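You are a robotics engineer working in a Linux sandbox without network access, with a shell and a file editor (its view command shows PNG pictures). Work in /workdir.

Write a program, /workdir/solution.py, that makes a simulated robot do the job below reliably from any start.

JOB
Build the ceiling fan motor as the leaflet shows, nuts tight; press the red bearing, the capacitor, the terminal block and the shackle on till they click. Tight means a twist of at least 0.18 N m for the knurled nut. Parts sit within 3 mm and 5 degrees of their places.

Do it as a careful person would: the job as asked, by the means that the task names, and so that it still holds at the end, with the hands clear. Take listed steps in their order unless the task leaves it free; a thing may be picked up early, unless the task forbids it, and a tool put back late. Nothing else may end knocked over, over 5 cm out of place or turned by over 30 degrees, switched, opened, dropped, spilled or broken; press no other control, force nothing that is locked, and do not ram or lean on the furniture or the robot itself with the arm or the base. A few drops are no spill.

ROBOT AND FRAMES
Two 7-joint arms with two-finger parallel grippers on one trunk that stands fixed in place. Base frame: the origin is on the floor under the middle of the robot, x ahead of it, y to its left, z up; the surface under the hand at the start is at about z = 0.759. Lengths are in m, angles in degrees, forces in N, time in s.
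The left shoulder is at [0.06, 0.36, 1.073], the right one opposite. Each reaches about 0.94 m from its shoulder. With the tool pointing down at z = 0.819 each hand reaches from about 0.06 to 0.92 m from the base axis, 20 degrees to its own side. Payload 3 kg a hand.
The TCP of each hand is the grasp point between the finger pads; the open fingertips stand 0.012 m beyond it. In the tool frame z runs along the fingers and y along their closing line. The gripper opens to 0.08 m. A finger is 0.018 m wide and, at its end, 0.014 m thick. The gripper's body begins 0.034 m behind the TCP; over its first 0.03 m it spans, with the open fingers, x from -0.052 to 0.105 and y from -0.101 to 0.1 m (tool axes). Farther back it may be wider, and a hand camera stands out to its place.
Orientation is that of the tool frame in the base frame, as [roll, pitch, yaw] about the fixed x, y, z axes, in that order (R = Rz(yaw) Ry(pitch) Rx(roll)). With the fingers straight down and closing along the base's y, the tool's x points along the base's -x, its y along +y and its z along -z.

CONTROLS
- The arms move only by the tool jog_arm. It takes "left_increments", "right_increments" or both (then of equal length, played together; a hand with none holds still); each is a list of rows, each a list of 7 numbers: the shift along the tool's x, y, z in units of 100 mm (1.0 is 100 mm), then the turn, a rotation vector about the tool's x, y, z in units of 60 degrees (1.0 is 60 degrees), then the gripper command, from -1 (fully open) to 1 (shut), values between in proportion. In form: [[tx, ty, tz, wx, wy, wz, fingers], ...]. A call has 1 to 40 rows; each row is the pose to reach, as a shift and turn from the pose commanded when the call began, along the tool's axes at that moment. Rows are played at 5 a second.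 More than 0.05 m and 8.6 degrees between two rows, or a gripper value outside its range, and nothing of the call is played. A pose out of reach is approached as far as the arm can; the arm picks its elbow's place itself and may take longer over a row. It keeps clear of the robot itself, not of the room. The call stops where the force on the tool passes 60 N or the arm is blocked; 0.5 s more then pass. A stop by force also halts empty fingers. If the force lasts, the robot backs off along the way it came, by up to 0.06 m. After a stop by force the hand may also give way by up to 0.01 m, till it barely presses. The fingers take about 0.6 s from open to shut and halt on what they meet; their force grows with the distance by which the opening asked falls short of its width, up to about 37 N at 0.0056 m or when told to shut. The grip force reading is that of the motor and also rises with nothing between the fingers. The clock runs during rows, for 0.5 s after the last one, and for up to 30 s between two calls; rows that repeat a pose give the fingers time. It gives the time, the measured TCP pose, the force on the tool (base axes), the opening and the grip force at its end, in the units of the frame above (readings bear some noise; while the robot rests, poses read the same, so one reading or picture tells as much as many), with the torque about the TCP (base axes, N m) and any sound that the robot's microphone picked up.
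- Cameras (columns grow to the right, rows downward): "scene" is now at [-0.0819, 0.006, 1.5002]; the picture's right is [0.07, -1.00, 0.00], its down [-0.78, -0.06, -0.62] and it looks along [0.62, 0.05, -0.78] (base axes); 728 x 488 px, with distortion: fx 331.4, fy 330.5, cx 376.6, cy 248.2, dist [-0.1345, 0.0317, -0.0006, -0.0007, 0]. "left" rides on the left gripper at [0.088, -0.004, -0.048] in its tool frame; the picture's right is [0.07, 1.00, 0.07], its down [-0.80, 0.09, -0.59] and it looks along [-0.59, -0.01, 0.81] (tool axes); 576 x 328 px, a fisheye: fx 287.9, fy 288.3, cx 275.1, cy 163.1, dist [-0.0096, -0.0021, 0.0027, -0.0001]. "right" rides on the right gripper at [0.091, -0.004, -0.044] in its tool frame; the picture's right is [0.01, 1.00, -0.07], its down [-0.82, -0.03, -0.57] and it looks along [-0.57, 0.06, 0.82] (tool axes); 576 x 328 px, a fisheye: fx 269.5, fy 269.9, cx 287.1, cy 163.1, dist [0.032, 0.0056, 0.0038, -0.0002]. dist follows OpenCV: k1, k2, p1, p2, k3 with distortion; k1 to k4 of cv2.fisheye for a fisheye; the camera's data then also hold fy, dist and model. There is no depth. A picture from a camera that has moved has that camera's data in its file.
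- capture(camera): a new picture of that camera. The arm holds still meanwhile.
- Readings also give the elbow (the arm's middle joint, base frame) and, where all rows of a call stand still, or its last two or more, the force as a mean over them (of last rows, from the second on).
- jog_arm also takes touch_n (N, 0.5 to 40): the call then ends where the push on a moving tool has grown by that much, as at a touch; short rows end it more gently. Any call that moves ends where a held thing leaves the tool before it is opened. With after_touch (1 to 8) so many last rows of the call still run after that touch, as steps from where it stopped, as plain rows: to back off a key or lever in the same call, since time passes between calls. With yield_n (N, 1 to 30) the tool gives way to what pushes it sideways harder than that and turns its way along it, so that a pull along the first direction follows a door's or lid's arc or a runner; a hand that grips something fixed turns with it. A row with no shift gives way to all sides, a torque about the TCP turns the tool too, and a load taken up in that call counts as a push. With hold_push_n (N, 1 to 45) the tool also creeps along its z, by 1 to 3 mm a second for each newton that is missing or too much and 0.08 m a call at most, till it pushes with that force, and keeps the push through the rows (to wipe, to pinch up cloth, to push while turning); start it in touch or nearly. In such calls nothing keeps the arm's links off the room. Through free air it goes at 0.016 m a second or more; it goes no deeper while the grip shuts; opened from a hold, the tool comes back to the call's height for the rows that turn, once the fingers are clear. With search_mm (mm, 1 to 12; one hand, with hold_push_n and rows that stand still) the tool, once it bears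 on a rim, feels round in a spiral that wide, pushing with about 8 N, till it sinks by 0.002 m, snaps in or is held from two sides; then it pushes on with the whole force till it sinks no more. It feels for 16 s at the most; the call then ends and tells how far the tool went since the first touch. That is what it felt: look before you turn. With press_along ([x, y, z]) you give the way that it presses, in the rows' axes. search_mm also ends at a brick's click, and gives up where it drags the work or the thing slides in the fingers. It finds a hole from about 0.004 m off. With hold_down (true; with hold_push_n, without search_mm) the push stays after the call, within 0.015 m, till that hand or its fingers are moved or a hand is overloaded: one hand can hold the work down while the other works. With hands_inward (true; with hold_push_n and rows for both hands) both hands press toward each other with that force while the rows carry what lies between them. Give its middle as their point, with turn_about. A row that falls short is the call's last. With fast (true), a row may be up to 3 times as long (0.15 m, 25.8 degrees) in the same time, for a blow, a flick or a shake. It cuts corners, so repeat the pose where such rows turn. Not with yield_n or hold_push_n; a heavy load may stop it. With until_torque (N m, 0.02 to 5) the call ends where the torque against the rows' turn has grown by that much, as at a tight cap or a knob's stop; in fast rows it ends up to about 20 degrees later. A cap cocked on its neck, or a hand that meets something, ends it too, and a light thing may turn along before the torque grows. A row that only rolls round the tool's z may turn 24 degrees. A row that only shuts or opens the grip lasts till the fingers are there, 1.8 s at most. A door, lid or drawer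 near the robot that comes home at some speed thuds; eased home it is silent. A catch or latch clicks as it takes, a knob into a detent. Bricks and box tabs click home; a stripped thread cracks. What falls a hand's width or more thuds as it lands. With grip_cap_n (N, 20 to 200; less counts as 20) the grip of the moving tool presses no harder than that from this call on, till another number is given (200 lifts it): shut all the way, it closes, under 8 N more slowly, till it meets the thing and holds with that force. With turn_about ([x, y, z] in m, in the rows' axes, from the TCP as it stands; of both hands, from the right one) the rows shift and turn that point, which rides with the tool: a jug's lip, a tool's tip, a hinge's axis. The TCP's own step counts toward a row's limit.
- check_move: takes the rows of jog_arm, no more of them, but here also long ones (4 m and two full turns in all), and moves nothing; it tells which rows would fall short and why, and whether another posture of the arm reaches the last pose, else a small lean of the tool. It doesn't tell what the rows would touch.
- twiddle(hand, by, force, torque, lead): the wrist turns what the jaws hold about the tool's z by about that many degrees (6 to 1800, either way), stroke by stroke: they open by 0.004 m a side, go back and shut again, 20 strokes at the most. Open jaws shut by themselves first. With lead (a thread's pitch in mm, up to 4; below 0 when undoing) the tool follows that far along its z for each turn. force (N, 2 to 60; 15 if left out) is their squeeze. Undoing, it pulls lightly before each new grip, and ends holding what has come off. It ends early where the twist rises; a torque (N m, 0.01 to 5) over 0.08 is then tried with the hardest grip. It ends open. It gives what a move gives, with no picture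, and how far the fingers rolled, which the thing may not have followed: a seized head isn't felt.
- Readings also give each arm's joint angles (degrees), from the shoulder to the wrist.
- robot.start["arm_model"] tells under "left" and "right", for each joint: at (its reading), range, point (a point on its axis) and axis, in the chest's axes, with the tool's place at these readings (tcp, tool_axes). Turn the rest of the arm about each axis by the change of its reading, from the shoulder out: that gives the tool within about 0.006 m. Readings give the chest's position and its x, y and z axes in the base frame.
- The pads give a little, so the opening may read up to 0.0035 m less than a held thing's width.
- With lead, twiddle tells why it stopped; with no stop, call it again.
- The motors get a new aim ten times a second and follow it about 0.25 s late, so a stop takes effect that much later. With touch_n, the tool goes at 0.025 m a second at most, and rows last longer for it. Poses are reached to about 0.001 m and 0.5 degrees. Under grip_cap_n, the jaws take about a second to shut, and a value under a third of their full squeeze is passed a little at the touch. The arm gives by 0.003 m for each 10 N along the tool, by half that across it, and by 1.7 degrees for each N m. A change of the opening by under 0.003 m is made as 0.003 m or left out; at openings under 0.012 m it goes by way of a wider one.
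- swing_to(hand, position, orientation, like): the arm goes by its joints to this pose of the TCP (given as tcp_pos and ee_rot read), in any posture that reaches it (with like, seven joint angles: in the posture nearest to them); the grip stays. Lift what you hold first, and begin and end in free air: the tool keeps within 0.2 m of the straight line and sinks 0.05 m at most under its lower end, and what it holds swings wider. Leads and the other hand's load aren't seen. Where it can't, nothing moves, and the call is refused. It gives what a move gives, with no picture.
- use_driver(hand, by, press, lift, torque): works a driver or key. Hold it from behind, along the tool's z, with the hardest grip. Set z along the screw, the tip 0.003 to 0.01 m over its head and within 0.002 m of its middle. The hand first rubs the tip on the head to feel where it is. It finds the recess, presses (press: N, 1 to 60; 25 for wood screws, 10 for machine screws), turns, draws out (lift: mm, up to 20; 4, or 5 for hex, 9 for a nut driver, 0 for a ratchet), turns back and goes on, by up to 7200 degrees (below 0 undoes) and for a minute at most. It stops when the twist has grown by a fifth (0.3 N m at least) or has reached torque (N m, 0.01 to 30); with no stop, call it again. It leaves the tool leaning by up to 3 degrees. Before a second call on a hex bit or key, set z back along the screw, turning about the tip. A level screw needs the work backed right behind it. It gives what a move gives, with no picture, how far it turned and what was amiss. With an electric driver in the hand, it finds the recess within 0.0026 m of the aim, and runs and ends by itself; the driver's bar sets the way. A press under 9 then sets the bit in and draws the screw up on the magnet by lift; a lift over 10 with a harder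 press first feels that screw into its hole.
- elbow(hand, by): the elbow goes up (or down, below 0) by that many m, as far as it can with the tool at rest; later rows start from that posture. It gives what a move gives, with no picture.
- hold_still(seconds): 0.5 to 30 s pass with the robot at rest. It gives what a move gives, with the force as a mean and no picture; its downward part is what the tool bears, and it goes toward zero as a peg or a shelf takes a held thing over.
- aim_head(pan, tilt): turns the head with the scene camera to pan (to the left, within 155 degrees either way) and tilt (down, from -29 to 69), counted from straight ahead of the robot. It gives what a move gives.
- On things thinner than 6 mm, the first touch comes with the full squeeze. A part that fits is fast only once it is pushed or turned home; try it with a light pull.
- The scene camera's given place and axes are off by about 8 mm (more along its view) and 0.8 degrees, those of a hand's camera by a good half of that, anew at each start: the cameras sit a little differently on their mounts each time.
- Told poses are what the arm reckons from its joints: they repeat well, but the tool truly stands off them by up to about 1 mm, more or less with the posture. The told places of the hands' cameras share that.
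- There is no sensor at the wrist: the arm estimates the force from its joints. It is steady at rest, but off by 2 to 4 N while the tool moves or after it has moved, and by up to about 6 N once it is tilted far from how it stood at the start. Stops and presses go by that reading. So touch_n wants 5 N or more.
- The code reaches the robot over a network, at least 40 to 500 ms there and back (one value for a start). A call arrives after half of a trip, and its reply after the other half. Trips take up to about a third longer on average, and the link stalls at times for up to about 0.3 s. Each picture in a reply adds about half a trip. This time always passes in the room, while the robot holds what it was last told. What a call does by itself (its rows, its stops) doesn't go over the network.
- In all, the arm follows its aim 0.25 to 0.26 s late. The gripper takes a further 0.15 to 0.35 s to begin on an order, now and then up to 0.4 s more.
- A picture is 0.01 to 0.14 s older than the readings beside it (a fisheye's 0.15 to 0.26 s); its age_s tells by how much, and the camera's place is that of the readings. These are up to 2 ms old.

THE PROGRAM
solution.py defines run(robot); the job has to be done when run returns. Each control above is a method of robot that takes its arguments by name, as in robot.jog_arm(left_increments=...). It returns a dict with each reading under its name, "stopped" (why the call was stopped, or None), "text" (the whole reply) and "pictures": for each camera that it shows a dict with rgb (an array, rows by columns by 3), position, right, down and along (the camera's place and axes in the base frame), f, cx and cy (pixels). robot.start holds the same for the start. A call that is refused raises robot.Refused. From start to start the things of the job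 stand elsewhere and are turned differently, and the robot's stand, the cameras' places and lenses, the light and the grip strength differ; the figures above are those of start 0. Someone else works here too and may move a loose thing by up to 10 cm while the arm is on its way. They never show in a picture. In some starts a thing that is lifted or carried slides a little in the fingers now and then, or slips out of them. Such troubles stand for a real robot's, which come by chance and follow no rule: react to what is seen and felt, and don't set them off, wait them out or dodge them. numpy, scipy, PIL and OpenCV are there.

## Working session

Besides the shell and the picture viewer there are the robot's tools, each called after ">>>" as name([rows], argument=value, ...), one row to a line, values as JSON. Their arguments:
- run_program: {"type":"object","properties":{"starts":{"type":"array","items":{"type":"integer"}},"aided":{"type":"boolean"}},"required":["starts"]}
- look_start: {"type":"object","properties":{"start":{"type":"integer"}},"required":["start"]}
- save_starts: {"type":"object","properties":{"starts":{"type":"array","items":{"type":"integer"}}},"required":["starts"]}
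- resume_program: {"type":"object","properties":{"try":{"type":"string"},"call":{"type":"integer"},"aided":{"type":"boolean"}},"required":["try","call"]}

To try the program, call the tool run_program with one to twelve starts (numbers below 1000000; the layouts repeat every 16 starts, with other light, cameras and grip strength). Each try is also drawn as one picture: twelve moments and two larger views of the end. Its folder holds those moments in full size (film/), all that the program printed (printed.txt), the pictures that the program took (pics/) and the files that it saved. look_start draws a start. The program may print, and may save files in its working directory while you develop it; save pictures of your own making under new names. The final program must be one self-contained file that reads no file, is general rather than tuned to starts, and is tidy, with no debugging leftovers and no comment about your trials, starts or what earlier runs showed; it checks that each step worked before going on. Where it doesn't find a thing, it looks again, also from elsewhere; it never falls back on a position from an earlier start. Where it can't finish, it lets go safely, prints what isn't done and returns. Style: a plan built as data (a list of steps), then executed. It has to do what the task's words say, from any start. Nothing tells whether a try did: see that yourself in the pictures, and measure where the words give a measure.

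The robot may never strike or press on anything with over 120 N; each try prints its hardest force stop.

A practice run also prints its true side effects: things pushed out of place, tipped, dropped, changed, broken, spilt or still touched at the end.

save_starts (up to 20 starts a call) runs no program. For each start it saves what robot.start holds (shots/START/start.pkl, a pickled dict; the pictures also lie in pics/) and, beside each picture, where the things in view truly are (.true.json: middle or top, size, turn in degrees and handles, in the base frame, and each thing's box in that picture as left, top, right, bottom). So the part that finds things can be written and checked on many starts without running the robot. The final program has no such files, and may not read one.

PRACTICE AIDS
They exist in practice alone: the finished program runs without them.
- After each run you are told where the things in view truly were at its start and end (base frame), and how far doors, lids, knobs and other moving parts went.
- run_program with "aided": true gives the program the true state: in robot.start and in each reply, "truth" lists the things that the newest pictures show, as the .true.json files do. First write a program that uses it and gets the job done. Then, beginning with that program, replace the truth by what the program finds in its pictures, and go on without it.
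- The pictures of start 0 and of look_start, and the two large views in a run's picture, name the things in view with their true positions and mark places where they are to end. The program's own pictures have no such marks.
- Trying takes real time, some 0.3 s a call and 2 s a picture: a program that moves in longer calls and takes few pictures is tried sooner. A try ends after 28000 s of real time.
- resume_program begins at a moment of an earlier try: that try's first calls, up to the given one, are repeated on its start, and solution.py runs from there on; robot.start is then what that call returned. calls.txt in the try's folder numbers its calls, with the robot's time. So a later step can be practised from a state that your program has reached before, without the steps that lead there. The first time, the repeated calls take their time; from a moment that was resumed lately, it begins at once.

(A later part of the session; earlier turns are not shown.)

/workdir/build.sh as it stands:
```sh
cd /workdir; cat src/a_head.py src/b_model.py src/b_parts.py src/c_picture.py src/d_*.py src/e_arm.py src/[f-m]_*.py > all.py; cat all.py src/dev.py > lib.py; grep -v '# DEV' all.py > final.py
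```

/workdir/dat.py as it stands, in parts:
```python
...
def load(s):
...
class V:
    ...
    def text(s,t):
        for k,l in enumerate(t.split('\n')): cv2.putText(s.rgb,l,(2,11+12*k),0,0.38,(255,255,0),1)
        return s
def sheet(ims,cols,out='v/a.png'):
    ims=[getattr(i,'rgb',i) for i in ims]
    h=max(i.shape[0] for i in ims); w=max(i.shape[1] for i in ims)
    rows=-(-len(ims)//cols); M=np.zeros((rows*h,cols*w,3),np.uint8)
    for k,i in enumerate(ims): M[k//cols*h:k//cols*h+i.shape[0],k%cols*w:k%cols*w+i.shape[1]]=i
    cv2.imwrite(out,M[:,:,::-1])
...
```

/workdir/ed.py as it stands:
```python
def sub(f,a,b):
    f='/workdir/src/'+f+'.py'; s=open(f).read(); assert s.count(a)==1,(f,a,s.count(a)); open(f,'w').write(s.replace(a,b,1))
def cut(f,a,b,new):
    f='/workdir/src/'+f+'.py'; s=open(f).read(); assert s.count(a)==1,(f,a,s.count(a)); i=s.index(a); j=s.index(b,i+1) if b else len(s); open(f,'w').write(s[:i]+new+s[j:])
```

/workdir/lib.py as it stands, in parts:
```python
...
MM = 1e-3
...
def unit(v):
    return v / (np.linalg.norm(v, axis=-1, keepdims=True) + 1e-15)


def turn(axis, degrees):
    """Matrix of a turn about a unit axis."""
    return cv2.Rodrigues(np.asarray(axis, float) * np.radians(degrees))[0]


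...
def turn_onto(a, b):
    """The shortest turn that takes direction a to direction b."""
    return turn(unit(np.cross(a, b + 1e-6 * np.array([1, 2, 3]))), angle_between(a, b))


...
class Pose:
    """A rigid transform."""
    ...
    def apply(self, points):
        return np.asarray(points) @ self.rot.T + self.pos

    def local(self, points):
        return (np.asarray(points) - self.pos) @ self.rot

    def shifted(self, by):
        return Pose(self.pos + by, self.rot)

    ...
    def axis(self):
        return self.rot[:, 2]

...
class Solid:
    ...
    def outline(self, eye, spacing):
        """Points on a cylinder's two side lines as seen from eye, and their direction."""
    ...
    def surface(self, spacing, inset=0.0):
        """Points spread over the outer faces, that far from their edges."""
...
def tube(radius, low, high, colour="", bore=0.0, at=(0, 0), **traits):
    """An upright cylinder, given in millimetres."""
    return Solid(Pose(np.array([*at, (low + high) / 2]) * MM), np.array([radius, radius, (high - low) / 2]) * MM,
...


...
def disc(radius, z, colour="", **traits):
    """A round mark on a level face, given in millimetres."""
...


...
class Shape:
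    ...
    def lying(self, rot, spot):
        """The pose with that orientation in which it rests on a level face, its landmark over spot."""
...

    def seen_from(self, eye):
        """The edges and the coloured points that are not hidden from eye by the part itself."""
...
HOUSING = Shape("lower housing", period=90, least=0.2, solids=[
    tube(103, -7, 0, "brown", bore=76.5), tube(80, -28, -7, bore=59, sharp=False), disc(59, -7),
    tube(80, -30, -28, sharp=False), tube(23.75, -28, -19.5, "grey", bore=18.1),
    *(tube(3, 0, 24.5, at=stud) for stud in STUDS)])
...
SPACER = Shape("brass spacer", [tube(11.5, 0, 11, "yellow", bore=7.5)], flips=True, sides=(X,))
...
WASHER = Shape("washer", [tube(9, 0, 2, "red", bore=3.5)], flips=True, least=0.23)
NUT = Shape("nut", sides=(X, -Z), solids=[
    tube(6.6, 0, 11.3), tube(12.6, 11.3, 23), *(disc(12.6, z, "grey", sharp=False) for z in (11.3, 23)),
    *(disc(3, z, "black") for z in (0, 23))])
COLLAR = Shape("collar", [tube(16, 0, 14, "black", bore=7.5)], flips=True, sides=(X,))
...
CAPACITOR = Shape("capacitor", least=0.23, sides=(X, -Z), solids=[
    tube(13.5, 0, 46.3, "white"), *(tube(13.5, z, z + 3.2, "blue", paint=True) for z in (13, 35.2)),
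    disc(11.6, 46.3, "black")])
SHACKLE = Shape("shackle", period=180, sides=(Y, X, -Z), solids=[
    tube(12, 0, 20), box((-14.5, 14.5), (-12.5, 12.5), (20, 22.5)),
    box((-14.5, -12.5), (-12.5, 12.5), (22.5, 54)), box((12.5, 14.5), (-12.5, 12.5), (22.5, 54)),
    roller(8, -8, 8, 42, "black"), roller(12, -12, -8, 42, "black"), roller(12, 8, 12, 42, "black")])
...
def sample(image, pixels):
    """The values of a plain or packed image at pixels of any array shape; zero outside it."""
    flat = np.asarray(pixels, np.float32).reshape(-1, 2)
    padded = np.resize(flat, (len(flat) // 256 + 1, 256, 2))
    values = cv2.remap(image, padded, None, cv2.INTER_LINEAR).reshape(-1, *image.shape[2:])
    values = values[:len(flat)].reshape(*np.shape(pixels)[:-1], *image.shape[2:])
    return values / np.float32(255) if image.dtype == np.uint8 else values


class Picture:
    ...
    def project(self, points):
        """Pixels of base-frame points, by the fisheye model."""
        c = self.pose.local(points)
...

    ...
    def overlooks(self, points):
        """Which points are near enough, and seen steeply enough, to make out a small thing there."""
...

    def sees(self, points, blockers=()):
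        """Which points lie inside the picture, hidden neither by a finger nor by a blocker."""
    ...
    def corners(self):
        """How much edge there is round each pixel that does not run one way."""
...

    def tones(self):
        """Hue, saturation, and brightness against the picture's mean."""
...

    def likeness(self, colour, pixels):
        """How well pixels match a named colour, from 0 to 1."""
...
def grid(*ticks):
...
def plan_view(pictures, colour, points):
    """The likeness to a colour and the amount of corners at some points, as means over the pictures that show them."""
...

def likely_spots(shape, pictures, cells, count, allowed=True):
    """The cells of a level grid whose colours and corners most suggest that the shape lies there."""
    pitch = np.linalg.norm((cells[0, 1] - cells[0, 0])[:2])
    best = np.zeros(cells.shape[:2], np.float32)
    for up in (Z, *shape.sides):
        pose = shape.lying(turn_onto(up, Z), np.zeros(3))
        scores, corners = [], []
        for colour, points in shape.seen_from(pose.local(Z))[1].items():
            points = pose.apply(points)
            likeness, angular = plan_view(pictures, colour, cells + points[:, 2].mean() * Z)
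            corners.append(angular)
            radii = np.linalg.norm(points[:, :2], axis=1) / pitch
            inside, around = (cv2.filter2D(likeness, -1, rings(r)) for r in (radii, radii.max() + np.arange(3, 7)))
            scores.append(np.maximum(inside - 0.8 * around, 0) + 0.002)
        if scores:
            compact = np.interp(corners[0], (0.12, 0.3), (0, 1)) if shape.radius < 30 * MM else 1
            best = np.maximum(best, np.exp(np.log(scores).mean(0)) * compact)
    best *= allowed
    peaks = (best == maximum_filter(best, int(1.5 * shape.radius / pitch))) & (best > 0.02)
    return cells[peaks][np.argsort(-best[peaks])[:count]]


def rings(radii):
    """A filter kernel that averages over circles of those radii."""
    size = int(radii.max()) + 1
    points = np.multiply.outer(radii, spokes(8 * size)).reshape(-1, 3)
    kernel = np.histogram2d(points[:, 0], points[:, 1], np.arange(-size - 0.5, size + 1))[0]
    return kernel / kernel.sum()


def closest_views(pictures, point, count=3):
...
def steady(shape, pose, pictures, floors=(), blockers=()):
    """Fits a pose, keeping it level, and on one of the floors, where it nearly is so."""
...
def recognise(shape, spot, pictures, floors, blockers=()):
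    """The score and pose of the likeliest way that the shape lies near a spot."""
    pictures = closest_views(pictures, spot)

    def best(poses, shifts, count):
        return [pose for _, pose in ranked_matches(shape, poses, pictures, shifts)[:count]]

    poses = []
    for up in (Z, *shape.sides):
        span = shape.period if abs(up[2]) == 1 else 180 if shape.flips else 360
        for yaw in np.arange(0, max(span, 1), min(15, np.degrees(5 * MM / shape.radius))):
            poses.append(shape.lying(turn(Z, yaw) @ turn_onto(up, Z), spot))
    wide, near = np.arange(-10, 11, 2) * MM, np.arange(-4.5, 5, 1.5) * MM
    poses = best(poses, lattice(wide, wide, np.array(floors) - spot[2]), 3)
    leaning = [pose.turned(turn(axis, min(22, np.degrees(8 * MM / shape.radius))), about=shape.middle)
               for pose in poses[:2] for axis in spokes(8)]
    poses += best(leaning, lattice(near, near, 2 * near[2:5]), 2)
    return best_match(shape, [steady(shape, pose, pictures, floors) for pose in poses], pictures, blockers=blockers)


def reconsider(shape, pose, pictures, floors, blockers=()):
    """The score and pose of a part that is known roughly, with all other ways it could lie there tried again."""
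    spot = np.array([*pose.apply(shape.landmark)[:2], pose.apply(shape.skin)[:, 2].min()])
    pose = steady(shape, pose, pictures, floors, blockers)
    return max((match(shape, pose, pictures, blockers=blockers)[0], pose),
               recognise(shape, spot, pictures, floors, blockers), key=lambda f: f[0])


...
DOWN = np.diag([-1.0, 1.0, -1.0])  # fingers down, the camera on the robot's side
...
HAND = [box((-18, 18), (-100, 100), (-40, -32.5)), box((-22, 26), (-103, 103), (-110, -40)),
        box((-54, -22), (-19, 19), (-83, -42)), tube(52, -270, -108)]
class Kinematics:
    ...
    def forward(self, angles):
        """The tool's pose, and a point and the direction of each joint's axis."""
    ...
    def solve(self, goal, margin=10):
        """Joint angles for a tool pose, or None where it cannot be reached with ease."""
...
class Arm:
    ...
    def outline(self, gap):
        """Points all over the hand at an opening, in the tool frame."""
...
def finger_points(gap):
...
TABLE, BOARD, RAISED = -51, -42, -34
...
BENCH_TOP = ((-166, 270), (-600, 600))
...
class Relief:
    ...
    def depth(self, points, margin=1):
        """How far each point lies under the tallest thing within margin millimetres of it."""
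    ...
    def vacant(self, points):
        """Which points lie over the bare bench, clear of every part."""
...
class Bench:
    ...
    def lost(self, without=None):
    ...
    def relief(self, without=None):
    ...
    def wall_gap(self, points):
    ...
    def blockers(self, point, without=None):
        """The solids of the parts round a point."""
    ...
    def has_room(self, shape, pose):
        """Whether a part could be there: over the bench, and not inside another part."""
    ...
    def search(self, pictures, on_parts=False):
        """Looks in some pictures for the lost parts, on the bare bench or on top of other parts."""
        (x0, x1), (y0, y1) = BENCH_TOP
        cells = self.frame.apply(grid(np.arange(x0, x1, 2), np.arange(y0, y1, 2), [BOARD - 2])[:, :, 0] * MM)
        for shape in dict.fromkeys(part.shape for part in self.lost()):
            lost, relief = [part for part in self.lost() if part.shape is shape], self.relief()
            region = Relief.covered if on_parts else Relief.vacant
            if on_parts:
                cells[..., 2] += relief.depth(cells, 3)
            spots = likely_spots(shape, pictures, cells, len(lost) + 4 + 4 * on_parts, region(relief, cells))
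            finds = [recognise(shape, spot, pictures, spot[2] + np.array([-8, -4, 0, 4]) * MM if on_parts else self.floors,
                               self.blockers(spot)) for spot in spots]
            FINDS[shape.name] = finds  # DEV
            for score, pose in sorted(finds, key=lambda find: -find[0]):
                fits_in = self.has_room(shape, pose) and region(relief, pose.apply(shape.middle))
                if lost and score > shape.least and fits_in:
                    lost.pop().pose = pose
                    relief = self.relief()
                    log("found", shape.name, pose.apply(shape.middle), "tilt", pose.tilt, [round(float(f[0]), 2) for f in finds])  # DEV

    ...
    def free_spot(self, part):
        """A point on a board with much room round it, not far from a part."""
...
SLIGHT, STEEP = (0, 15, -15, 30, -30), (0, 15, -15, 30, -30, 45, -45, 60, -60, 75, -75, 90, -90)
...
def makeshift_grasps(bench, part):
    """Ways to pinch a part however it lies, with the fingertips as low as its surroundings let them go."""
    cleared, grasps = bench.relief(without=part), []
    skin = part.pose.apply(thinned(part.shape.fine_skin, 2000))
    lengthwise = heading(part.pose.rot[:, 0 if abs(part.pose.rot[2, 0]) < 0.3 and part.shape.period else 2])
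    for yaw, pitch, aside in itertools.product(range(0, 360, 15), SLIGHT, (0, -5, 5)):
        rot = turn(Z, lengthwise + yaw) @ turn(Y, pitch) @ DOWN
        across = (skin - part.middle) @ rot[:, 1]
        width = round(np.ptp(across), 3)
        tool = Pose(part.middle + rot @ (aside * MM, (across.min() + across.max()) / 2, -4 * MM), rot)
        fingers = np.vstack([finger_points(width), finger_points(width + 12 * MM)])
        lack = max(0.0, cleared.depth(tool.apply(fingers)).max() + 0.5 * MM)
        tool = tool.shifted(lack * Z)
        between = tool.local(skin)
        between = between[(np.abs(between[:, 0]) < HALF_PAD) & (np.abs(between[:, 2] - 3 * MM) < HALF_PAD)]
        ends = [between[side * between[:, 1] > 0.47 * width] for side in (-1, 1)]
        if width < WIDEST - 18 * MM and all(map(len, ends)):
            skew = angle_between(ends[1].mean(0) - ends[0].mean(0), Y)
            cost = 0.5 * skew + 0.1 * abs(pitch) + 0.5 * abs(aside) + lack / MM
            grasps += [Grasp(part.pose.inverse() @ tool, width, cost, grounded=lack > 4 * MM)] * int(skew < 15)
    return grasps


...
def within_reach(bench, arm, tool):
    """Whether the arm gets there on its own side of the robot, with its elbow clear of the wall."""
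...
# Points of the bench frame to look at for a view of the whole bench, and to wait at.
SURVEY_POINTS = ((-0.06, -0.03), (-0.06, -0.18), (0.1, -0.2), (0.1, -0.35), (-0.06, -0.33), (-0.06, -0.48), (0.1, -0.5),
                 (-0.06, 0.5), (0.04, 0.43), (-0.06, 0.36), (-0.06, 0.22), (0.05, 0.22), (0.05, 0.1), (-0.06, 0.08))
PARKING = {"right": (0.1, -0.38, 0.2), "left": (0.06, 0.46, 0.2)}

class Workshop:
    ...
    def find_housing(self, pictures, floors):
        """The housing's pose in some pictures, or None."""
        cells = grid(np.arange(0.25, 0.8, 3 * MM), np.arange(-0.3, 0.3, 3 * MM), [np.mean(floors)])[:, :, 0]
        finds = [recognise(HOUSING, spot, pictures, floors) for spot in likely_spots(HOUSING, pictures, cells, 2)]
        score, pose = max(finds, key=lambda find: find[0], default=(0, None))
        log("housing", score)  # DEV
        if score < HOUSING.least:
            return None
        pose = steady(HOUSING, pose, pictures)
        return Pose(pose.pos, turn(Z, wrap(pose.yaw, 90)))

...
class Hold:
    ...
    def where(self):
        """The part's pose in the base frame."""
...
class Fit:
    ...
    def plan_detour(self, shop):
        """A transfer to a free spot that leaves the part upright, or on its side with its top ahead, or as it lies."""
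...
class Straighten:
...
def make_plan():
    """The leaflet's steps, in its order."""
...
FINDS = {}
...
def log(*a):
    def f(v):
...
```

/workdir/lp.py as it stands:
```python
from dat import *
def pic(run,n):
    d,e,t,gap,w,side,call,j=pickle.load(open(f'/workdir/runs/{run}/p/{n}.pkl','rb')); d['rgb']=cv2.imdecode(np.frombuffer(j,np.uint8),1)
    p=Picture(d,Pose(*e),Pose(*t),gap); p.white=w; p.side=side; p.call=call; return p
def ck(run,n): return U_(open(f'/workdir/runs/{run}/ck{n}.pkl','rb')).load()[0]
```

```bash
cd /workdir
grep -i "capacitor" runs/037_start1/log.txt | head -6 | cut -c1-170; grep -i "capacitor" runs/037_start2/log.txt | head -6 | cut -c1-170; cat > t32.py <<'E'
from lp import *
ims=[]
for r,pt,ns in (('037_start1',(0.65,-0.496,0.773),(114,115)),('037_start2',(0.513,-0.56,0.772),range(17,34))):
    for n in ns:
        p=pic(r,n); pt=np.array(pt)
        if p.sees(pt[None])[0] and p.overlooks(pt): ims.append(V(p,pt,.07,300,1.3).text(f'{n} {(p.pose.pos-pt).round(2)}\n{p.project(pt).round()}'))
sheet(ims,5)
E
python t32.py
```

```text
  99  121 p31 found capacitor (649.5 -495.7 775.3) tilt 90.00 [0.05, 0.36, 0.06, 0.07, 0.06]
 537  799 p115 examine capacitor 0.52 (650.0 -495.6 775.0) tilt 90.00 yaw -82.73 change (0.5 0.1 -0.3)
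 537  799 p115 TROUBLE press on the capacitor there is no way to grip the capacitor ['attempt', 'do', 'fetch', 'plan_detour']
 543  811 p117 examine capacitor 0.52 (650.0 -495.6 775.1) tilt 90.00 yaw -82.78 change (0.0 0.0 0.1)
 543  811 p117 TROUBLE press on the capacitor there is no way to grip the capacitor ['attempt', 'do', 'fetch', 'plan_detour']
 549  824 p119 examine capacitor 0.48 (650.0 -496.2 773.7) tilt 90.00 yaw 97.36 change (0.1 -0.6 -1.4)
 550  841 p126 TROUBLE press on the capacitor the capacitor is not to be seen ['attempt', 'do', 'fetch', 'examine', 'seek']
 596  900 p140 TROUBLE press on the capacitor the capacitor is not to be seen ['attempt', 'do', 'fetch', 'examine', 'seek']
 642  959 p154 TROUBLE press on the capacitor the capacitor is not to be seen ['attempt', 'do', 'fetch', 'examine', 'seek']
```

View /workdir/v/a.png

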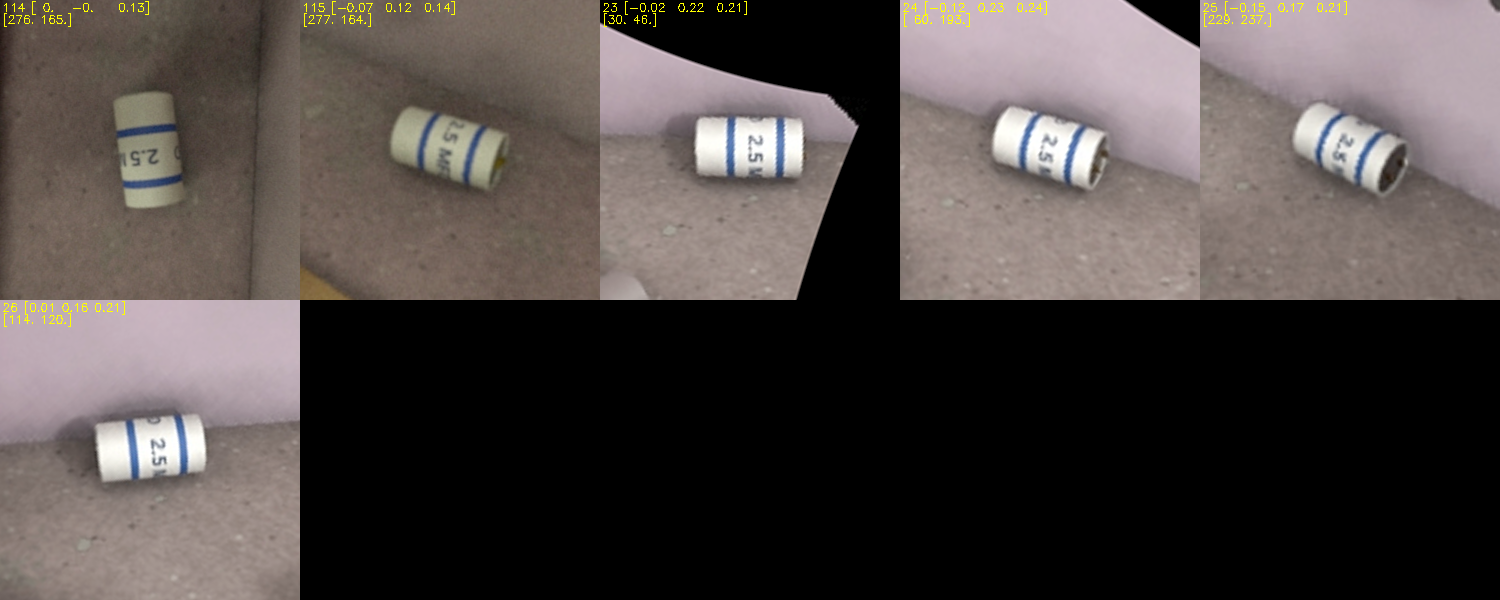

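```bash
cd /workdir; cat > t33.py <<'E'
from lp import *
import lib
r='037_start2'; shop=ck(r,19); b=shop.bench; P=[pic(r,n) for n in range(20,34)]
(x0,x1),(y0,y1)=BENCH_TOP
cells=b.frame.apply(grid(np.arange(x0,x1,2),np.arange(y0,y1,2),[BOARD-2])[:,:,0]*MM)
pt=np.array((0.513,-0.56,0.772)); print(b.frame.local(pt))
sp=likely_spots(CAPACITOR,P,cells,9,b.relief().vacant(cells)); print((sp-pt).round(3)[:,:2].tolist())
s,pose=recognise(CAPACITOR,np.array([*pt[:2],cells[0,0,2]]),P,b.floors); print(s,pose.apply(CAPACITOR.middle),b.has_room(CAPACITOR,pose))
for p in P[3:7]:
    e,pa=CAPACITOR.seen_from(pose.local(p.pose.pos)); T=p.tones()
    print([(c,p.likeness(c,p.project(pose.apply(q))).mean().round(2),[sample(t,p.project(pose.apply(q))).mean().round(2) for t in T]) for c,q in pa.items()],sample(p.corners,p.project(pt)))
part=[p for p in b.parts if p.shape is CAPACITOR][0]; part.pose=pose
def test(shop,part):
    b=shop.bench; G=makeshift_grasps(b,part); arm=shop.arms[0]; cr=b.relief()
    for g in G:
        t=part.pose@g.tool; h=t.apply(arm.outline(g.width+.007))
        if b.wall_gap(h)>-.01: print('  w',g.width,'cost %.0f'%g.cost,'yaw %.0f tilt %.0f'%(t.yaw,180-t.tilt),'wall %.3f depth %.3f'%(b.wall_gap(h),cr.depth(h,1).max()),arm.kinematics.solve(t) is not None,within_reach(b,arm,t))
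test(shop,part)
r='037_start1'; shop=ck(r,19); b=shop.bench; part=[p for p in b.parts if p.shape is CAPACITOR][0]; print(b.frame.local(part.middle)); test(shop,part)
print(b.frame.local(b.free_spot(part)))
E
python t33.py 2>&1 | sed 's/np.float32//g' | cut -c1-200
```

```text
[-0.03882336 -0.57779961 -0.03779996]
[[0.251, 0.38], [0.264, 0.213], [-0.011, 0.031], [0.266, 0.155], [0.266, 0.303], [0.086, 1.093], [0.085, 1.117], [0.238, 0.444], [-0.133, 0.629]]
0.5615289525745156 [ 0.51308388 -0.56114777  0.77217768] True
Traceback (most recent call last):
  File "/workdir/t33.py", line 11, in <module>
    print([(c,p.likeness(c,p.project(pose.apply(q))).mean().round(2),[sample(t,p.project(pose.apply(q))).mean().round(2) for t in T]) for c,q in pa.items()],sample(p.corners,p.project(pt)))
                                                                                                                                                             ~~~~~~^^^^^^^^^^^^^^^^^^^^^^^^^
  File "/workdir/lib.py", line 421, in sample
    values = values[:len(flat)].reshape(*np.shape(pixels)[:-1], *image.shape[2:])
TypeError: reshape() takes exactly 1 argument (0 given)
```

```bash
cd /workdir; sed -i 's/sample(p.corners,p.project(pt)))/sample(p.corners,p.project(pt[None])))/' t33.py; python t33.py 2>&1 | sed 's/np.float32//g' | cut -c1-200
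```

```text
[-0.03882336 -0.57779961 -0.03779996]
[[0.251, 0.38], [0.264, 0.213], [-0.011, 0.031], [0.266, 0.155], [0.266, 0.303], [0.086, 1.093], [0.085, 1.117], [0.238, 0.444], [-0.133, 0.629]]
0.5615289525745156 [ 0.51308388 -0.56114777  0.77217768] True
[('white', (0.81), [(91.31), (0.06), (1.44)]), ('blue', (0.96), [(223.33), (0.47), (0.97)])] [0.43137255]
[('white', (0.81), [(107.97), (0.05), (1.41)]), ('blue', (0.78), [(226.2), (0.38), (0.97)]), ('black', (0.42), [(28.69), (0.19), (0.73)])] [0.5372549]
[('white', (0.8), [(97.18), (0.05), (1.28)]), ('blue', (0.72), [(220.86), (0.35), (0.87)]), ('black', (0.88), [(21.04), (0.22), (0.39)])] [0.5647059]
[('white', (0.88), [(87.09), (0.05), (1.39)]), ('blue', (0.95), [(222.32), (0.5), (0.91)])] [0.46666667]
  w 0.052 cost 8 yaw 81 tilt 30 wall -0.005 depth 0.008 False False
  w 0.052 cost 11 yaw 81 tilt 30 wall -0.010 depth 0.006 False False
  w 0.052 cost 11 yaw 81 tilt 30 wall -0.001 depth 0.012 False False
  w 0.046 cost 3 yaw 96 tilt 30 wall -0.002 depth 0.010 False False
  w 0.046 cost 6 yaw 96 tilt 30 wall -0.007 depth 0.005 False False
  w 0.046 cost 7 yaw 96 tilt 30 wall 0.002 depth 0.012 False False
  w 0.052 cost 8 yaw 111 tilt 30 wall -0.006 depth 0.008 False False
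  w 0.052 cost 11 yaw 111 tilt 30 wall -0.002 depth 0.012 False False
[ 0.07619632 -0.54452143 -0.03596922]
  w 0.054 cost 1 yaw 67 tilt 0 wall -0.002 depth -0.007 True False
  w 0.054 cost 3 yaw 67 tilt 0 wall -0.006 depth -0.007 True False
  w 0.054 cost 3 yaw 67 tilt 0 wall 0.003 depth -0.007 True False
  w 0.054 cost 2 yaw 67 tilt 15 wall 0.010 depth -0.005 False False
  w 0.054 cost 5 yaw 67 tilt 15 wall 0.005 depth -0.006 False False
  w 0.054 cost 5 yaw 67 tilt 15 wall 0.014 depth -0.004 False False
  w 0.054 cost 4 yaw 67 tilt 30 wall 0.022 depth 0.010 False False
  w 0.054 cost 6 yaw 67 tilt 30 wall 0.018 depth 0.004 False False
  w 0.054 cost 6 yaw 67 tilt 30 wall 0.026 depth 0.015 False False
  w 0.052 cost 5 yaw 82 tilt 0 wall 0.001 depth -0.007 True False
  w 0.052 cost 7 yaw 82 tilt 0 wall -0.004 depth -0.007 True False
  w 0.052 cost 7 yaw 82 tilt 0 wall 0.006 depth -0.007 True False
  w 0.052 cost 7 yaw 82 tilt 15 wall 0.014 depth -0.005 False False
  w 0.052 cost 9 yaw 82 tilt 15 wall 0.010 depth -0.006 False False
  w 0.052 cost 9 yaw 82 tilt 15 wall 0.019 depth -0.004 False False
  w 0.052 cost 8 yaw 82 tilt 30 wall 0.031 depth 0.010 False False
  w 0.052 cost 11 yaw 82 tilt 30 wall 0.026 depth 0.008 False False
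  w 0.052 cost 11 yaw 82 tilt 30 wall 0.035 depth 0.015 False False
  w 0.046 cost 0 yaw 97 tilt 0 wall 0.000 depth -0.007 True False
  w 0.046 cost 3 yaw 97 tilt 0 wall -0.005 depth -0.007 True False
  w 0.046 cost 3 yaw 97 tilt 0 wall 0.005 depth -0.007 True False
  w 0.046 cost 2 yaw 97 tilt 15 wall 0.014 depth -0.005 True False
  w 0.046 cost 4 yaw 97 tilt 15 wall 0.009 depth -0.006 True False
  w 0.046 cost 4 yaw 97 tilt 15 wall 0.019 depth -0.004 True False
  w 0.046 cost 3 yaw 97 tilt 30 wall 0.030 depth 0.007 False False
  w 0.046 cost 6 yaw 97 tilt 30 wall 0.026 depth 0.004 False False
  w 0.046 cost 6 yaw 97 tilt 30 wall 0.034 depth 0.009 False False
  w 0.052 cost 5 yaw 112 tilt 0 wall -0.005 depth -0.007 True False
  w 0.052 cost 7 yaw 112 tilt 0 wall -0.010 depth -0.007 True False
  w 0.052 cost 7 yaw 112 tilt 0 wall -0.000 depth -0.007 True False
  w 0.052 cost 7 yaw 112 tilt 15 wall 0.006 depth -0.005 True False
  w 0.052 cost 9 yaw 112 tilt 15 wall 0.002 depth -0.006 True False
  w 0.052 cost 9 yaw 112 tilt 15 wall 0.011 depth -0.004 True False
  w 0.052 cost 8 yaw 112 tilt 30 wall 0.018 depth 0.007 False False
  w 0.052 cost 11 yaw 112 tilt 30 wall 0.014 depth 0.004 False False
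  w 0.052 cost 10 yaw 112 tilt 30 wall 0.022 depth 0.009 False False
  w 0.054 cost 4 yaw 127 tilt 30 wall -0.006 depth 0.007 False False
  w 0.054 cost 6 yaw 127 tilt 30 wall -0.009 depth 0.004 False False
  w 0.054 cost 6 yaw 127 tilt 30 wall -0.002 depth 0.009 False False
  w 0.054 cost 6 yaw -113 tilt 30 wall -0.008 depth -0.001 True True
  w 0.052 cost 11 yaw -98 tilt 30 wall -0.010 depth -0.001 True True
  w 0.054 cost 4 yaw -53 tilt 30 wall -0.009 depth -0.004 True False
  w 0.054 cost 6 yaw -53 tilt 30 wall -0.006 depth -0.001 True False
[-0.06  -0.315 -0.042]
```

```bash
cd /workdir; cat > t34.py <<'E'
from lp import *
for r,pt in (('037_start1',(0.65,-0.496,0.78)),('037_start2',(0.513,-0.55,0.785))):
    shop=ck(r,19); b=shop.bench; K=shop.arms[0].kinematics
    for tilt in (0,10,20,30):
        t=Pose(pt,b.frame.rot@turn(Z,-90)@turn(Y,-tilt)@DOWN); q=K.solve(t,margin=-90)
        print(tilt,t.axis.round(2),None if q is None else (q.round(),(b.frame.local(K.forward(q)[1])[:,1]+.601).round(3)))
print(K.limits.tolist()); print(K.points.round(3).tolist(),K.tool.pos)
E
python t34.py
```

```text
0 [ 0.  0. -1.] (array([-13.,  36.,   0., 114.,  -0.,  30.,  79.]), array([0.174, 0.174, 0.137, 0.125, 0.073, 0.073, 0.056]))
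10 [-0.01 -0.17 -0.98] (array([-12.,  36.,   0., 114., -20.,  29.,  97.]), array([0.174, 0.174, 0.14 , 0.128, 0.081, 0.081, 0.074]))
20 [-0.01 -0.34 -0.94] (array([-11.,  37.,   0., 113., -38.,  33., 114.]), array([0.174, 0.174, 0.145, 0.134, 0.093, 0.093, 0.09 ]))
30 [-0.02 -0.5  -0.87] (array([ -8.,  38.,   0., 111., -51.,  39., 127.]), array([0.174, 0.174, 0.152, 0.145, 0.114, 0.114, 0.106]))
0 [ 0.  0. -1.] (array([-23.,  24.,   0., 138.,  -0.,  19.,  64.]), array([0.251, 0.251, 0.195, 0.162, 0.072, 0.072, 0.033]))
10 [ 0.01 -0.17 -0.98] (array([-25.,  24.,   0., 138., -34.,  16.,  94.]), array([0.251, 0.251, 0.192, 0.156, 0.063, 0.063, 0.051]))
20 [ 0.02 -0.34 -0.94] (array([-24.,  24.,   0., 136., -61.,  20., 120.]), array([0.251, 0.251, 0.192, 0.158, 0.062, 0.062, 0.067]))
30 [ 0.03 -0.5  -0.87] (array([ -21.,   24.,    0.,  135.,  -76.,   28., -223.]), array([0.251, 0.251, 0.198, 0.168, 0.081, 0.081, 0.083]))
[[-164.0, 164.0], [-99.0, 99.0], [-164.0, 164.0], [6.0, 174.0], [-164.0, 164.0], [-33.0, 179.0], [-209.0, 119.0]]
[[0.06, -0.36, 1.073], [0.06, -0.36, 1.073], [0.054, -0.36, 1.389], [0.135, -0.345, 1.391], [0.504, -0.275, 1.276], [0.504, -0.275, 1.276], [0.59, -0.258, 1.169]] [ 0.590371   -0.25809525  1.0687    ]
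```

```bash
cd /workdir
cat > /tmp/p.py <<'E'
from ed import *
sub('b_parts','''    tube(13.5, 0, 46.3, "white"), *(tube(13.5, z, z + 3.2, "blue", paint=True) for z in (13, 35.2)),
    disc(11.6, 46.3, "black")])''','''    tube(13.5, 1.7, 48, "white"), *(tube(13.5, z, z + 3.2, "blue", paint=True) for z in (14.7, 36.9)),
    tube(12, 0, 1.7, "white", sharp=False), disc(11.6, 48, "black")])''')
sub('d_wide','''    """The cells of a level grid whose colours and corners most suggest that the shape lies there."""''','''    """The points over a level grid where colours and corners most suggest the shape."""''')
sub('d_wide','''    best = np.zeros(cells.shape[:2], np.float32)
''','''    best, heights = np.zeros((2, *cells.shape[:2]))
''')
sub('d_wide','''        scores, corners = [], []
''','''        scores, corners, levels = [], [], []
''')
sub('d_wide','''            likeness, angular = plan_view(pictures, colour, cells + points[:, 2].mean() * Z)
''','''            levels.append(points[:, 2].mean())
            likeness, angular = plan_view(pictures, colour, cells + levels[-1] * Z)
''')
sub('d_wide','''            best = np.maximum(best, np.exp(np.log(scores).mean(0)) * compact)
''','''            score = np.exp(np.log(scores).mean(0)) * compact
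            best, heights = np.maximum(best, score), np.where(score > best, levels[0], heights)
''')
sub('d_wide','''    return cells[peaks][np.argsort(-best[peaks])[:count]]''','''    return (cells[peaks] + np.outer(heights[peaks], Z))[np.argsort(-best[peaks])[:count]]''')
sub('d_wide','''    """The score and pose of the likeliest way that the shape lies near a spot."""
    pictures = closest_views(pictures, spot)
''','''    """The score and pose of the likeliest way that the shape lies on a floor, about in line with a spot."""
    pictures = closest_views(pictures, spot)
    sight = sum((unit(picture.pose.pos - spot) for picture in pictures), 1e-6 * Z)
    slant = np.array([X, Y, sight / sight[2]])
''')
sub('d_wide','''            poses.append(shape.lying(turn(Z, yaw) @ turn_onto(up, Z), spot))
''','''            pose = shape.lying(turn(Z, yaw) @ turn_onto(up, Z), spot)
            poses.append(pose.shifted((pose.apply(shape.landmark) - spot) @ slant * (1, 1, 0)))
''')
sub('d_wide','''np.array(floors) - spot[2]), 3)''','''np.array(floors) - spot[2]) @ slant, 3)''')
sub('d_wide','''    spot = np.array([*pose.apply(shape.landmark)[:2], pose.apply(shape.skin)[:, 2].min()])
    pose = steady(shape, pose, pictures, floors, blockers)
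''','''    spot, pose = pose.apply(shape.landmark), steady(shape, pose, pictures, floors, blockers)
''')
sub('f_bench','''            finds = [recognise(shape, spot, pictures, spot[2] + np.array([-8, -4, 0, 4]) * MM if on_parts else self.floors,
                               self.blockers(spot)) for spot in spots]
''','''            tops = [spot[2] + relief.depth(spot, 3) + np.array([-8, -4, 0, 4]) * MM for spot in spots]
            finds = [recognise(shape, spot, pictures, top if on_parts else self.floors, self.blockers(spot))
                     for spot, top in zip(spots, tops)]
''')
E
PYTHONPATH=. python /tmp/p.py; ./build.sh; for s in 1 2 3 4 5 6 7 8 9 10 11 15; do echo -n "$s:$(awk '/==== done 1 /{exit} /found/' runs/037_start$s/log.txt | wc -l),$(awk '/==== done 1 /{exit} /found nut/' runs/037_start$s/log.txt | wc -l) "; done; echo
cat > t35.py <<'E'
from lp import *
import re,sys
ims=[]
for s in map(int,sys.argv[1:]):
    r='037_start%d'%s; L=open(f'runs/{r}/log.txt').read(); n=int(re.search(r'p(\d+) ==== done 1 ',L)[1])
    b=ck(r,1).bench; P=[pic(r,k) for k in range(n-13,n+1)]
    for p in b.parts:
        if p.shape is NUT: p.pose=None
    b.search(P); F=FINDS['nut']; T=[t for t in pickle.load(open(f'data/s{s}.pkl','rb'))['truth'].values() if t['name']=='knurled nut']
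    out=[]
    for t in T:
        d=[np.linalg.norm(f[1].apply(NUT.middle)-t['centre']) for f in F]; k=int(np.argmin(d)); out.append('#%d %.0fmm %.2f'%(k,d[k]*1000,F[k][0]))
        if d[k]>.004 or F[k][0]<.33:
            for p in closest_views(P,np.array(t['centre']),2): ims.append(V(p,t['centre'],.035,170,1.3).text(f'{s} {out[-1]}'))
    print(s,out,[p.shape.name for p in b.lost()],flush=True)
sheet(ims,8)
E
OMP_NUM_THREADS=1 python t35.py 1 2 3 4 5 6 7 8 9 10 11 15
```

```text
1:19,4 2:17,3 3:18,3 4:19,4 5:16,1 6:19,4 7:19,4 8:19,4 9:18,3 10:19,4 11:18,4 15:18,3 
1 ['#5 3mm 0.80', '#2 1mm 0.50', '#1 3mm 0.52', '#0 1mm 0.51'] []
2 ['#1 2mm 0.63', '#7 2mm 0.63', '#0 0mm 0.63', '#2 3mm 0.56'] []
3 ['#0 1mm 0.61', '#3 50mm 0.55', '#2 2mm 0.61', '#3 2mm 0.55'] ['nut']
4 ['#1 3mm 0.75', '#0 2mm 0.56', '#4 0mm 0.64', '#2 2mm 0.67'] []
5 ['#1 1mm 0.47', '#1 132mm 0.47', '#1 113mm 0.47', '#1 196mm 0.47'] ['nut', 'nut', 'nut']
6 ['#7 1mm 0.53', '#0 1mm 0.69', '#5 1mm 0.42', '#1 3mm 0.60'] []
7 ['#0 2mm 0.73', '#1 3mm 0.70', '#2 1mm 0.55', '#3 2mm 0.73'] []
8 ['#4 4mm 0.80', '#0 1mm 0.67', '#3 1mm 0.61', '#1 5mm 0.68'] []
9 ['#0 2mm 0.52', '#3 1mm 0.45', '#2 1mm 0.68', '#3 154mm 0.45'] ['nut']
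10 ['#1 2mm 0.57', '#0 3mm 0.54', '#5 4mm 0.41', '#2 2mm 0.66'] []
11 ['#2 1mm 0.58', '#1 1mm 0.43', '#0 1mm 0.51', '#0 88mm 0.51'] ['nut']
15 ['#1 1mm 0.59', '#0 4mm 0.55', '#2 2mm 0.51', '#2 61mm 0.51'] ['nut']
```

View /workdir/v/a.png

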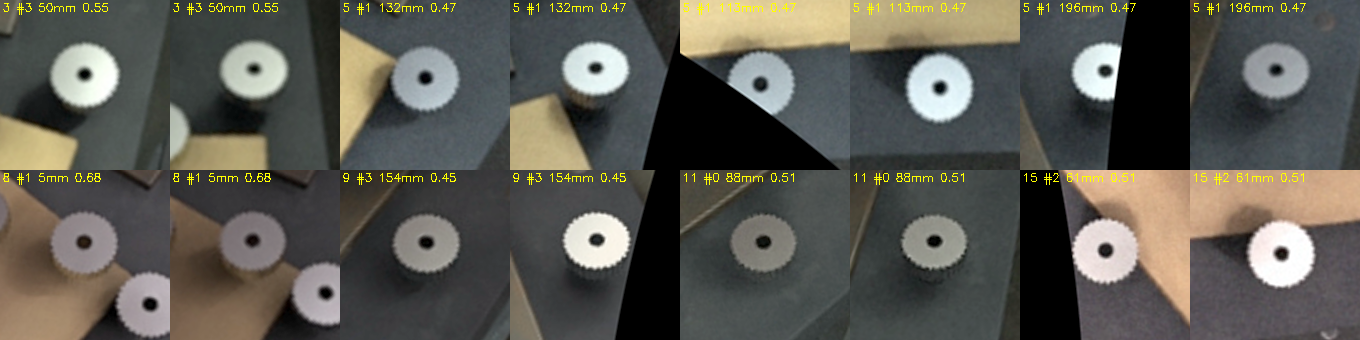

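```bash
cd /workdir; cat > t36.py <<'E'
from lp import *
import re,sys,lib
NM={'knurled nut':NUT,'red fibre washer':WASHER,'black nylon collar':COLLAR,'brass spacer':SPACER}
def spots(shape,pictures,grids,count,allowed,k=0.8,eps=0.002):
    pitch=2*MM; best=np.zeros(grids[0].shape[:2]); where=grids[0].copy()
    for cells,up in itertools.product(grids,(Z,*shape.sides)):
        pose = shape.lying(turn_onto(up, Z), np.zeros(3)); scores, corners, levels = [], [], []
        for colour, points in shape.seen_from(pose.local(Z))[1].items():
            points = pose.apply(points); levels.append(points[:, 2].mean())
            key=(colour,round(cells[0,0,2]+levels[-1],4))
            if key not in C: C[key]=plan_view(pictures, colour, cells + levels[-1] * Z)
            likeness, angular = C[key]; corners.append(angular)
            radii = np.linalg.norm(points[:, :2], axis=1) / pitch
            inside, around = (cv2.filter2D(likeness, -1, rings(r)) for r in (radii, radii.max() + np.arange(3, 7)))
            scores.append(np.maximum(inside - k * around, 0) + eps)
        if scores:
            score = np.exp(np.log(scores).mean(0)) * np.interp(corners[0], (0.12, 0.3), (0, 1))
            where[score>best]=(cells+levels[0]*Z)[score>best]; best=np.maximum(best,score)
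    best *= allowed
    peaks = (best == maximum_filter(best, int(1.5 * shape.radius / pitch))) & (best > 0.02)
    return where[peaks][np.argsort(-best[peaks])[:count]]
for s in map(int,sys.argv[1:]):
    r='037_start%d'%s; L=open(f'runs/{r}/log.txt').read(); n=int(re.search(r'p(\d+) ==== done 1 ',L)[1])
    b=ck(r,1).bench; P=[pic(r,k) for k in range(n-13,n+1)]; C={}
    for p in b.parts:
        if p.shape in (*NM.values(),SHACKLE): p.pose=None
    (x0,x1),(y0,y1)=BENCH_TOP
    G=lambda z:b.frame.apply(grid(np.arange(x0,x1,2),np.arange(y0,y1,2),[z])[:,:,0]*MM); al=b.relief().vacant(G(0))
    T=[np.array(t['centre']) for t in pickle.load(open(f'data/s{s}.pkl','rb'))['truth'].values() if t['name']=='knurled nut']
    out=[]
    for zs,k in (((-44,),.8),((-51,-42),.8),((-51,-42),.6),((-51,-42),1)):
        sp=spots(NUT,P,[G(z) for z in zs],40,al,k)
        out.append(sorted(int(np.argmax(np.r_[np.linalg.norm((sp-t)[:,:2],axis=1)<.011,True])) for t in T))
    print(s,out,[b.frame.local(t).round(3).tolist() for t in T if b.frame.local(t)[2]<-.033],flush=True)
E
export OMP_NUM_THREADS=1; (python t36.py 1 2 3 4 5 6 > v/o0.txt 2>&1 & python t36.py 7 8 9 10 11 15 > v/o1.txt 2>&1; wait); cat v/o0.txt v/o1.txt
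```

```text
1 [[0, 1, 2, 5], [0, 1, 2, 3], [0, 1, 2, 3], [0, 1, 2, 3]] [[-0.138, 0.129, -0.04]]
2 [[0, 1, 2, 22], [0, 1, 2, 5], [0, 1, 3, 5], [0, 1, 2, 3]] [[-0.137, 0.035, -0.04]]
3 [[0, 2, 3, 8], [0, 1, 3, 9], [0, 2, 4, 10], [0, 1, 2, 7]] [[-0.138, 0.115, -0.039]]
4 [[0, 1, 2, 4], [0, 1, 2, 3], [0, 1, 2, 3], [0, 1, 2, 3]] [[-0.133, 0.066, -0.039]]
5 [[1, 12, 18, 23], [1, 5, 6, 10], [1, 8, 9, 13], [0, 2, 3, 4]] [[-0.129, 0.121, -0.039], [-0.136, 0.2, -0.039], [-0.133, 0.037, -0.039]]
6 [[0, 1, 23, 40], [0, 1, 4, 5], [0, 1, 3, 4], [0, 1, 4, 7]] [[-0.136, 0.216, -0.039], [-0.136, 0.021, -0.039]]
7 [[0, 1, 2, 3], [0, 1, 2, 3], [0, 1, 2, 3], [0, 1, 2, 3]] []
8 [[0, 1, 3, 4], [0, 1, 2, 3], [0, 1, 2, 3], [0, 1, 2, 3]] [[-0.13, 0.152, -0.039], [-0.137, 0.035, -0.039]]
9 [[0, 2, 3, 10], [0, 1, 2, 3], [0, 1, 2, 3], [0, 1, 2, 3]] [[-0.132, 0.046, -0.038]]
10 [[0, 1, 2, 11], [0, 1, 2, 3], [0, 1, 2, 4], [0, 1, 2, 3]] [[-0.139, 0.199, -0.039]]
11 [[0, 1, 2, 31], [0, 1, 2, 4], [0, 1, 2, 5], [0, 1, 2, 3]] [[-0.133, 0.07, -0.039]]
15 [[0, 1, 3, 17], [0, 1, 4, 5], [1, 3, 4, 5], [0, 1, 2, 4]] [[-0.129, 0.215, -0.038]]
```

```bash
cd /workdir; cat > /tmp/p.py <<'E'
from ed import *
cut('d_wide','def likely_spots(','def rings(','''def likely_spots(shape, pictures, layers, count, allowed=True):
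    """The points where colours and corners most suggest the shape, lying on one of some grids above each other."""
    pitch = np.linalg.norm((layers[0][0, 1] - layers[0][0, 0])[:2])
    best, spots = np.zeros(layers[0].shape[:2]), layers[0]
    for cells, up in itertools.product(layers, (Z, *shape.sides)):
        pose = shape.lying(turn_onto(up, Z), np.zeros(3))
        scores, corners, levels = [], [], []
        for colour, points in shape.seen_from(pose.local(Z))[1].items():
            points = pose.apply(points)
            levels.append(cells + points[:, 2].mean() * Z)
            likeness, angular = plan_view(pictures, colour, levels[-1])
            corners.append(angular)
            radii = np.linalg.norm(points[:, :2], axis=1) / pitch
            inside, around = (cv2.filter2D(likeness, -1, rings(r)) for r in (radii, radii.max() + np.arange(3, 7)))
            scores.append(np.maximum(inside - 0.95 * around, 0) + 0.002)
        if scores:
            compact = np.interp(corners[0], (0.12, 0.3), (0, 1)) if shape.radius < 30 * MM else 1
            score = np.exp(np.log(scores).mean(0)) * compact
            best, spots = np.maximum(best, score), np.where((score > best)[..., None], levels[0], spots)
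    best *= allowed
    peaks = (best == maximum_filter(best, int(1.5 * shape.radius / pitch))) & (best > 0.015)
    return spots[peaks][np.argsort(-best[peaks])[:count]]


''')
sub('f_bench','''        cells = self.frame.apply(grid(np.arange(x0, x1, 2), np.arange(y0, y1, 2), [BOARD - 2])[:, :, 0] * MM)
''','''        cells = self.frame.apply(grid(np.arange(x0, x1, 2), np.arange(y0, y1, 2), [TABLE])[:, :, 0] * MM)
''')
sub('f_bench','''            if on_parts:
                cells[..., 2] += relief.depth(cells, 3)
            spots = likely_spots(shape, pictures, cells, len(lost) + 4 + 4 * on_parts, region(relief, cells))
''','''            rises = [relief.depth(cells, 3)[..., None]] if on_parts else [0, (BOARD - TABLE) * MM]
            spots = likely_spots(shape, pictures, [cells + rise * Z for rise in rises], len(lost) + 5 + 3 * on_parts,
                                 region(relief, cells))
''')
sub('h_shop','likely_spots(HOUSING, pictures, cells, 2)','likely_spots(HOUSING, pictures, [cells], 2)')
cut('h_shop','SURVEY_POINTS = (','PARKING = ','''SURVEY_POINTS = ((-0.09, -0.03), (-0.07, -0.18), (0.1, -0.2), (0.1, -0.35), (-0.07, -0.33), (-0.07, -0.48), (0.1, -0.5),
                 (-0.07, 0.5), (0.04, 0.43), (-0.08, 0.36), (-0.09, 0.22), (0.04, 0.22), (0.04, 0.1), (-0.09, 0.08))
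''')
sub('g_grasp','''    for yaw, pitch, aside in itertools.product(range(0, 360, 15), SLIGHT, (0, -5, 5)):''','''    for yaw, pitch, aside in itertools.product(range(0, 360, 15), (*SLIGHT, 45, 52, 59), (0, -5, 5)):''')
sub('g_grasp','''        fingers = np.vstack([finger_points(width), finger_points(width + 12 * MM)])
        lack = max(0.0, cleared.depth(tool.apply(fingers)).max() + 0.5 * MM)
''','''        fingers = np.vstack([finger_points(width), finger_points(width + 12 * MM)])
        lacks = [cleared.depth(tool.apply(fingers)).max() + 0.5 * MM, cleared.depth(tool.apply(body), 3).max() + 2 * MM]
        lack = max(0.0, *lacks)
''')
sub('g_grasp','grounded=lack > 4 * MM)','grounded=lacks[0] == lack > 4 * MM)')
sub('g_grasp','''    cleared, grasps = bench.relief(without=part), []
''','''    cleared, body, grasps = bench.relief(without=part), np.vstack([solid.surface(12 * MM) for solid in HAND]), []
''')
E
PYTHONPATH=. python /tmp/p.py; ./build.sh; cat > t33.py <<'E'
from lp import *
for r in ('037_start2','037_start1'):
    shop=ck(r,19); b=shop.bench; part=[p for p in b.parts if p.shape is CAPACITOR][0]
    if not part.pose: t=time.time(); b.search([pic(r,n) for n in range(20,34)]); print(time.time()-t)
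    st=make_plan()[19]; st.part=part; t=time.time(); T=st.plan_detour(shop); print(time.time()-t)
    t=part.pose@T.grasp.tool; h=t.apply(T.arm.outline(T.opening)); print(t.local(part.middle),T.grasp.width,T.grasp.grounded,b.wall_gap(h),b.relief().depth(h).max(),T.arm.kinematics.solve(t).round())
E
V=1 python t33.py
```

```text
   0    0 p0 found capacitor (513.9 -561.0 772.3) tilt 90.00 [0.56, 0.17, 0.06, 0.1, 0.09, 0.07]
7.788298845291138
   0    0 p0 plan capacitor right cost 35.46 pitch 90.00 open 59.00 yaws -264.38 -309.38 tilts 59.00 59.00 rise 0.00
1.0085887908935547
[-8.19106753e-03 -4.48622471e-14  1.19259930e-02] 0.048 False 0.007975652671489364 -0.0019999999999999575 [ -9.  29.   0. 134. -94.  56. -19.]
   0    0 p0 plan capacitor right cost 13.39 pitch 110.70 open 71.00 yaws -293.12 -293.12 tilts 45.00 45.00 rise 0.00
1.1523211002349854
[ 1.72987508e-16 -3.73189773e-04  4.00000000e-03] 0.054 False 0.01348847910337403 -0.003009968610259108 [ -2.  46.   0.  98. -47.  65. -38.]
```

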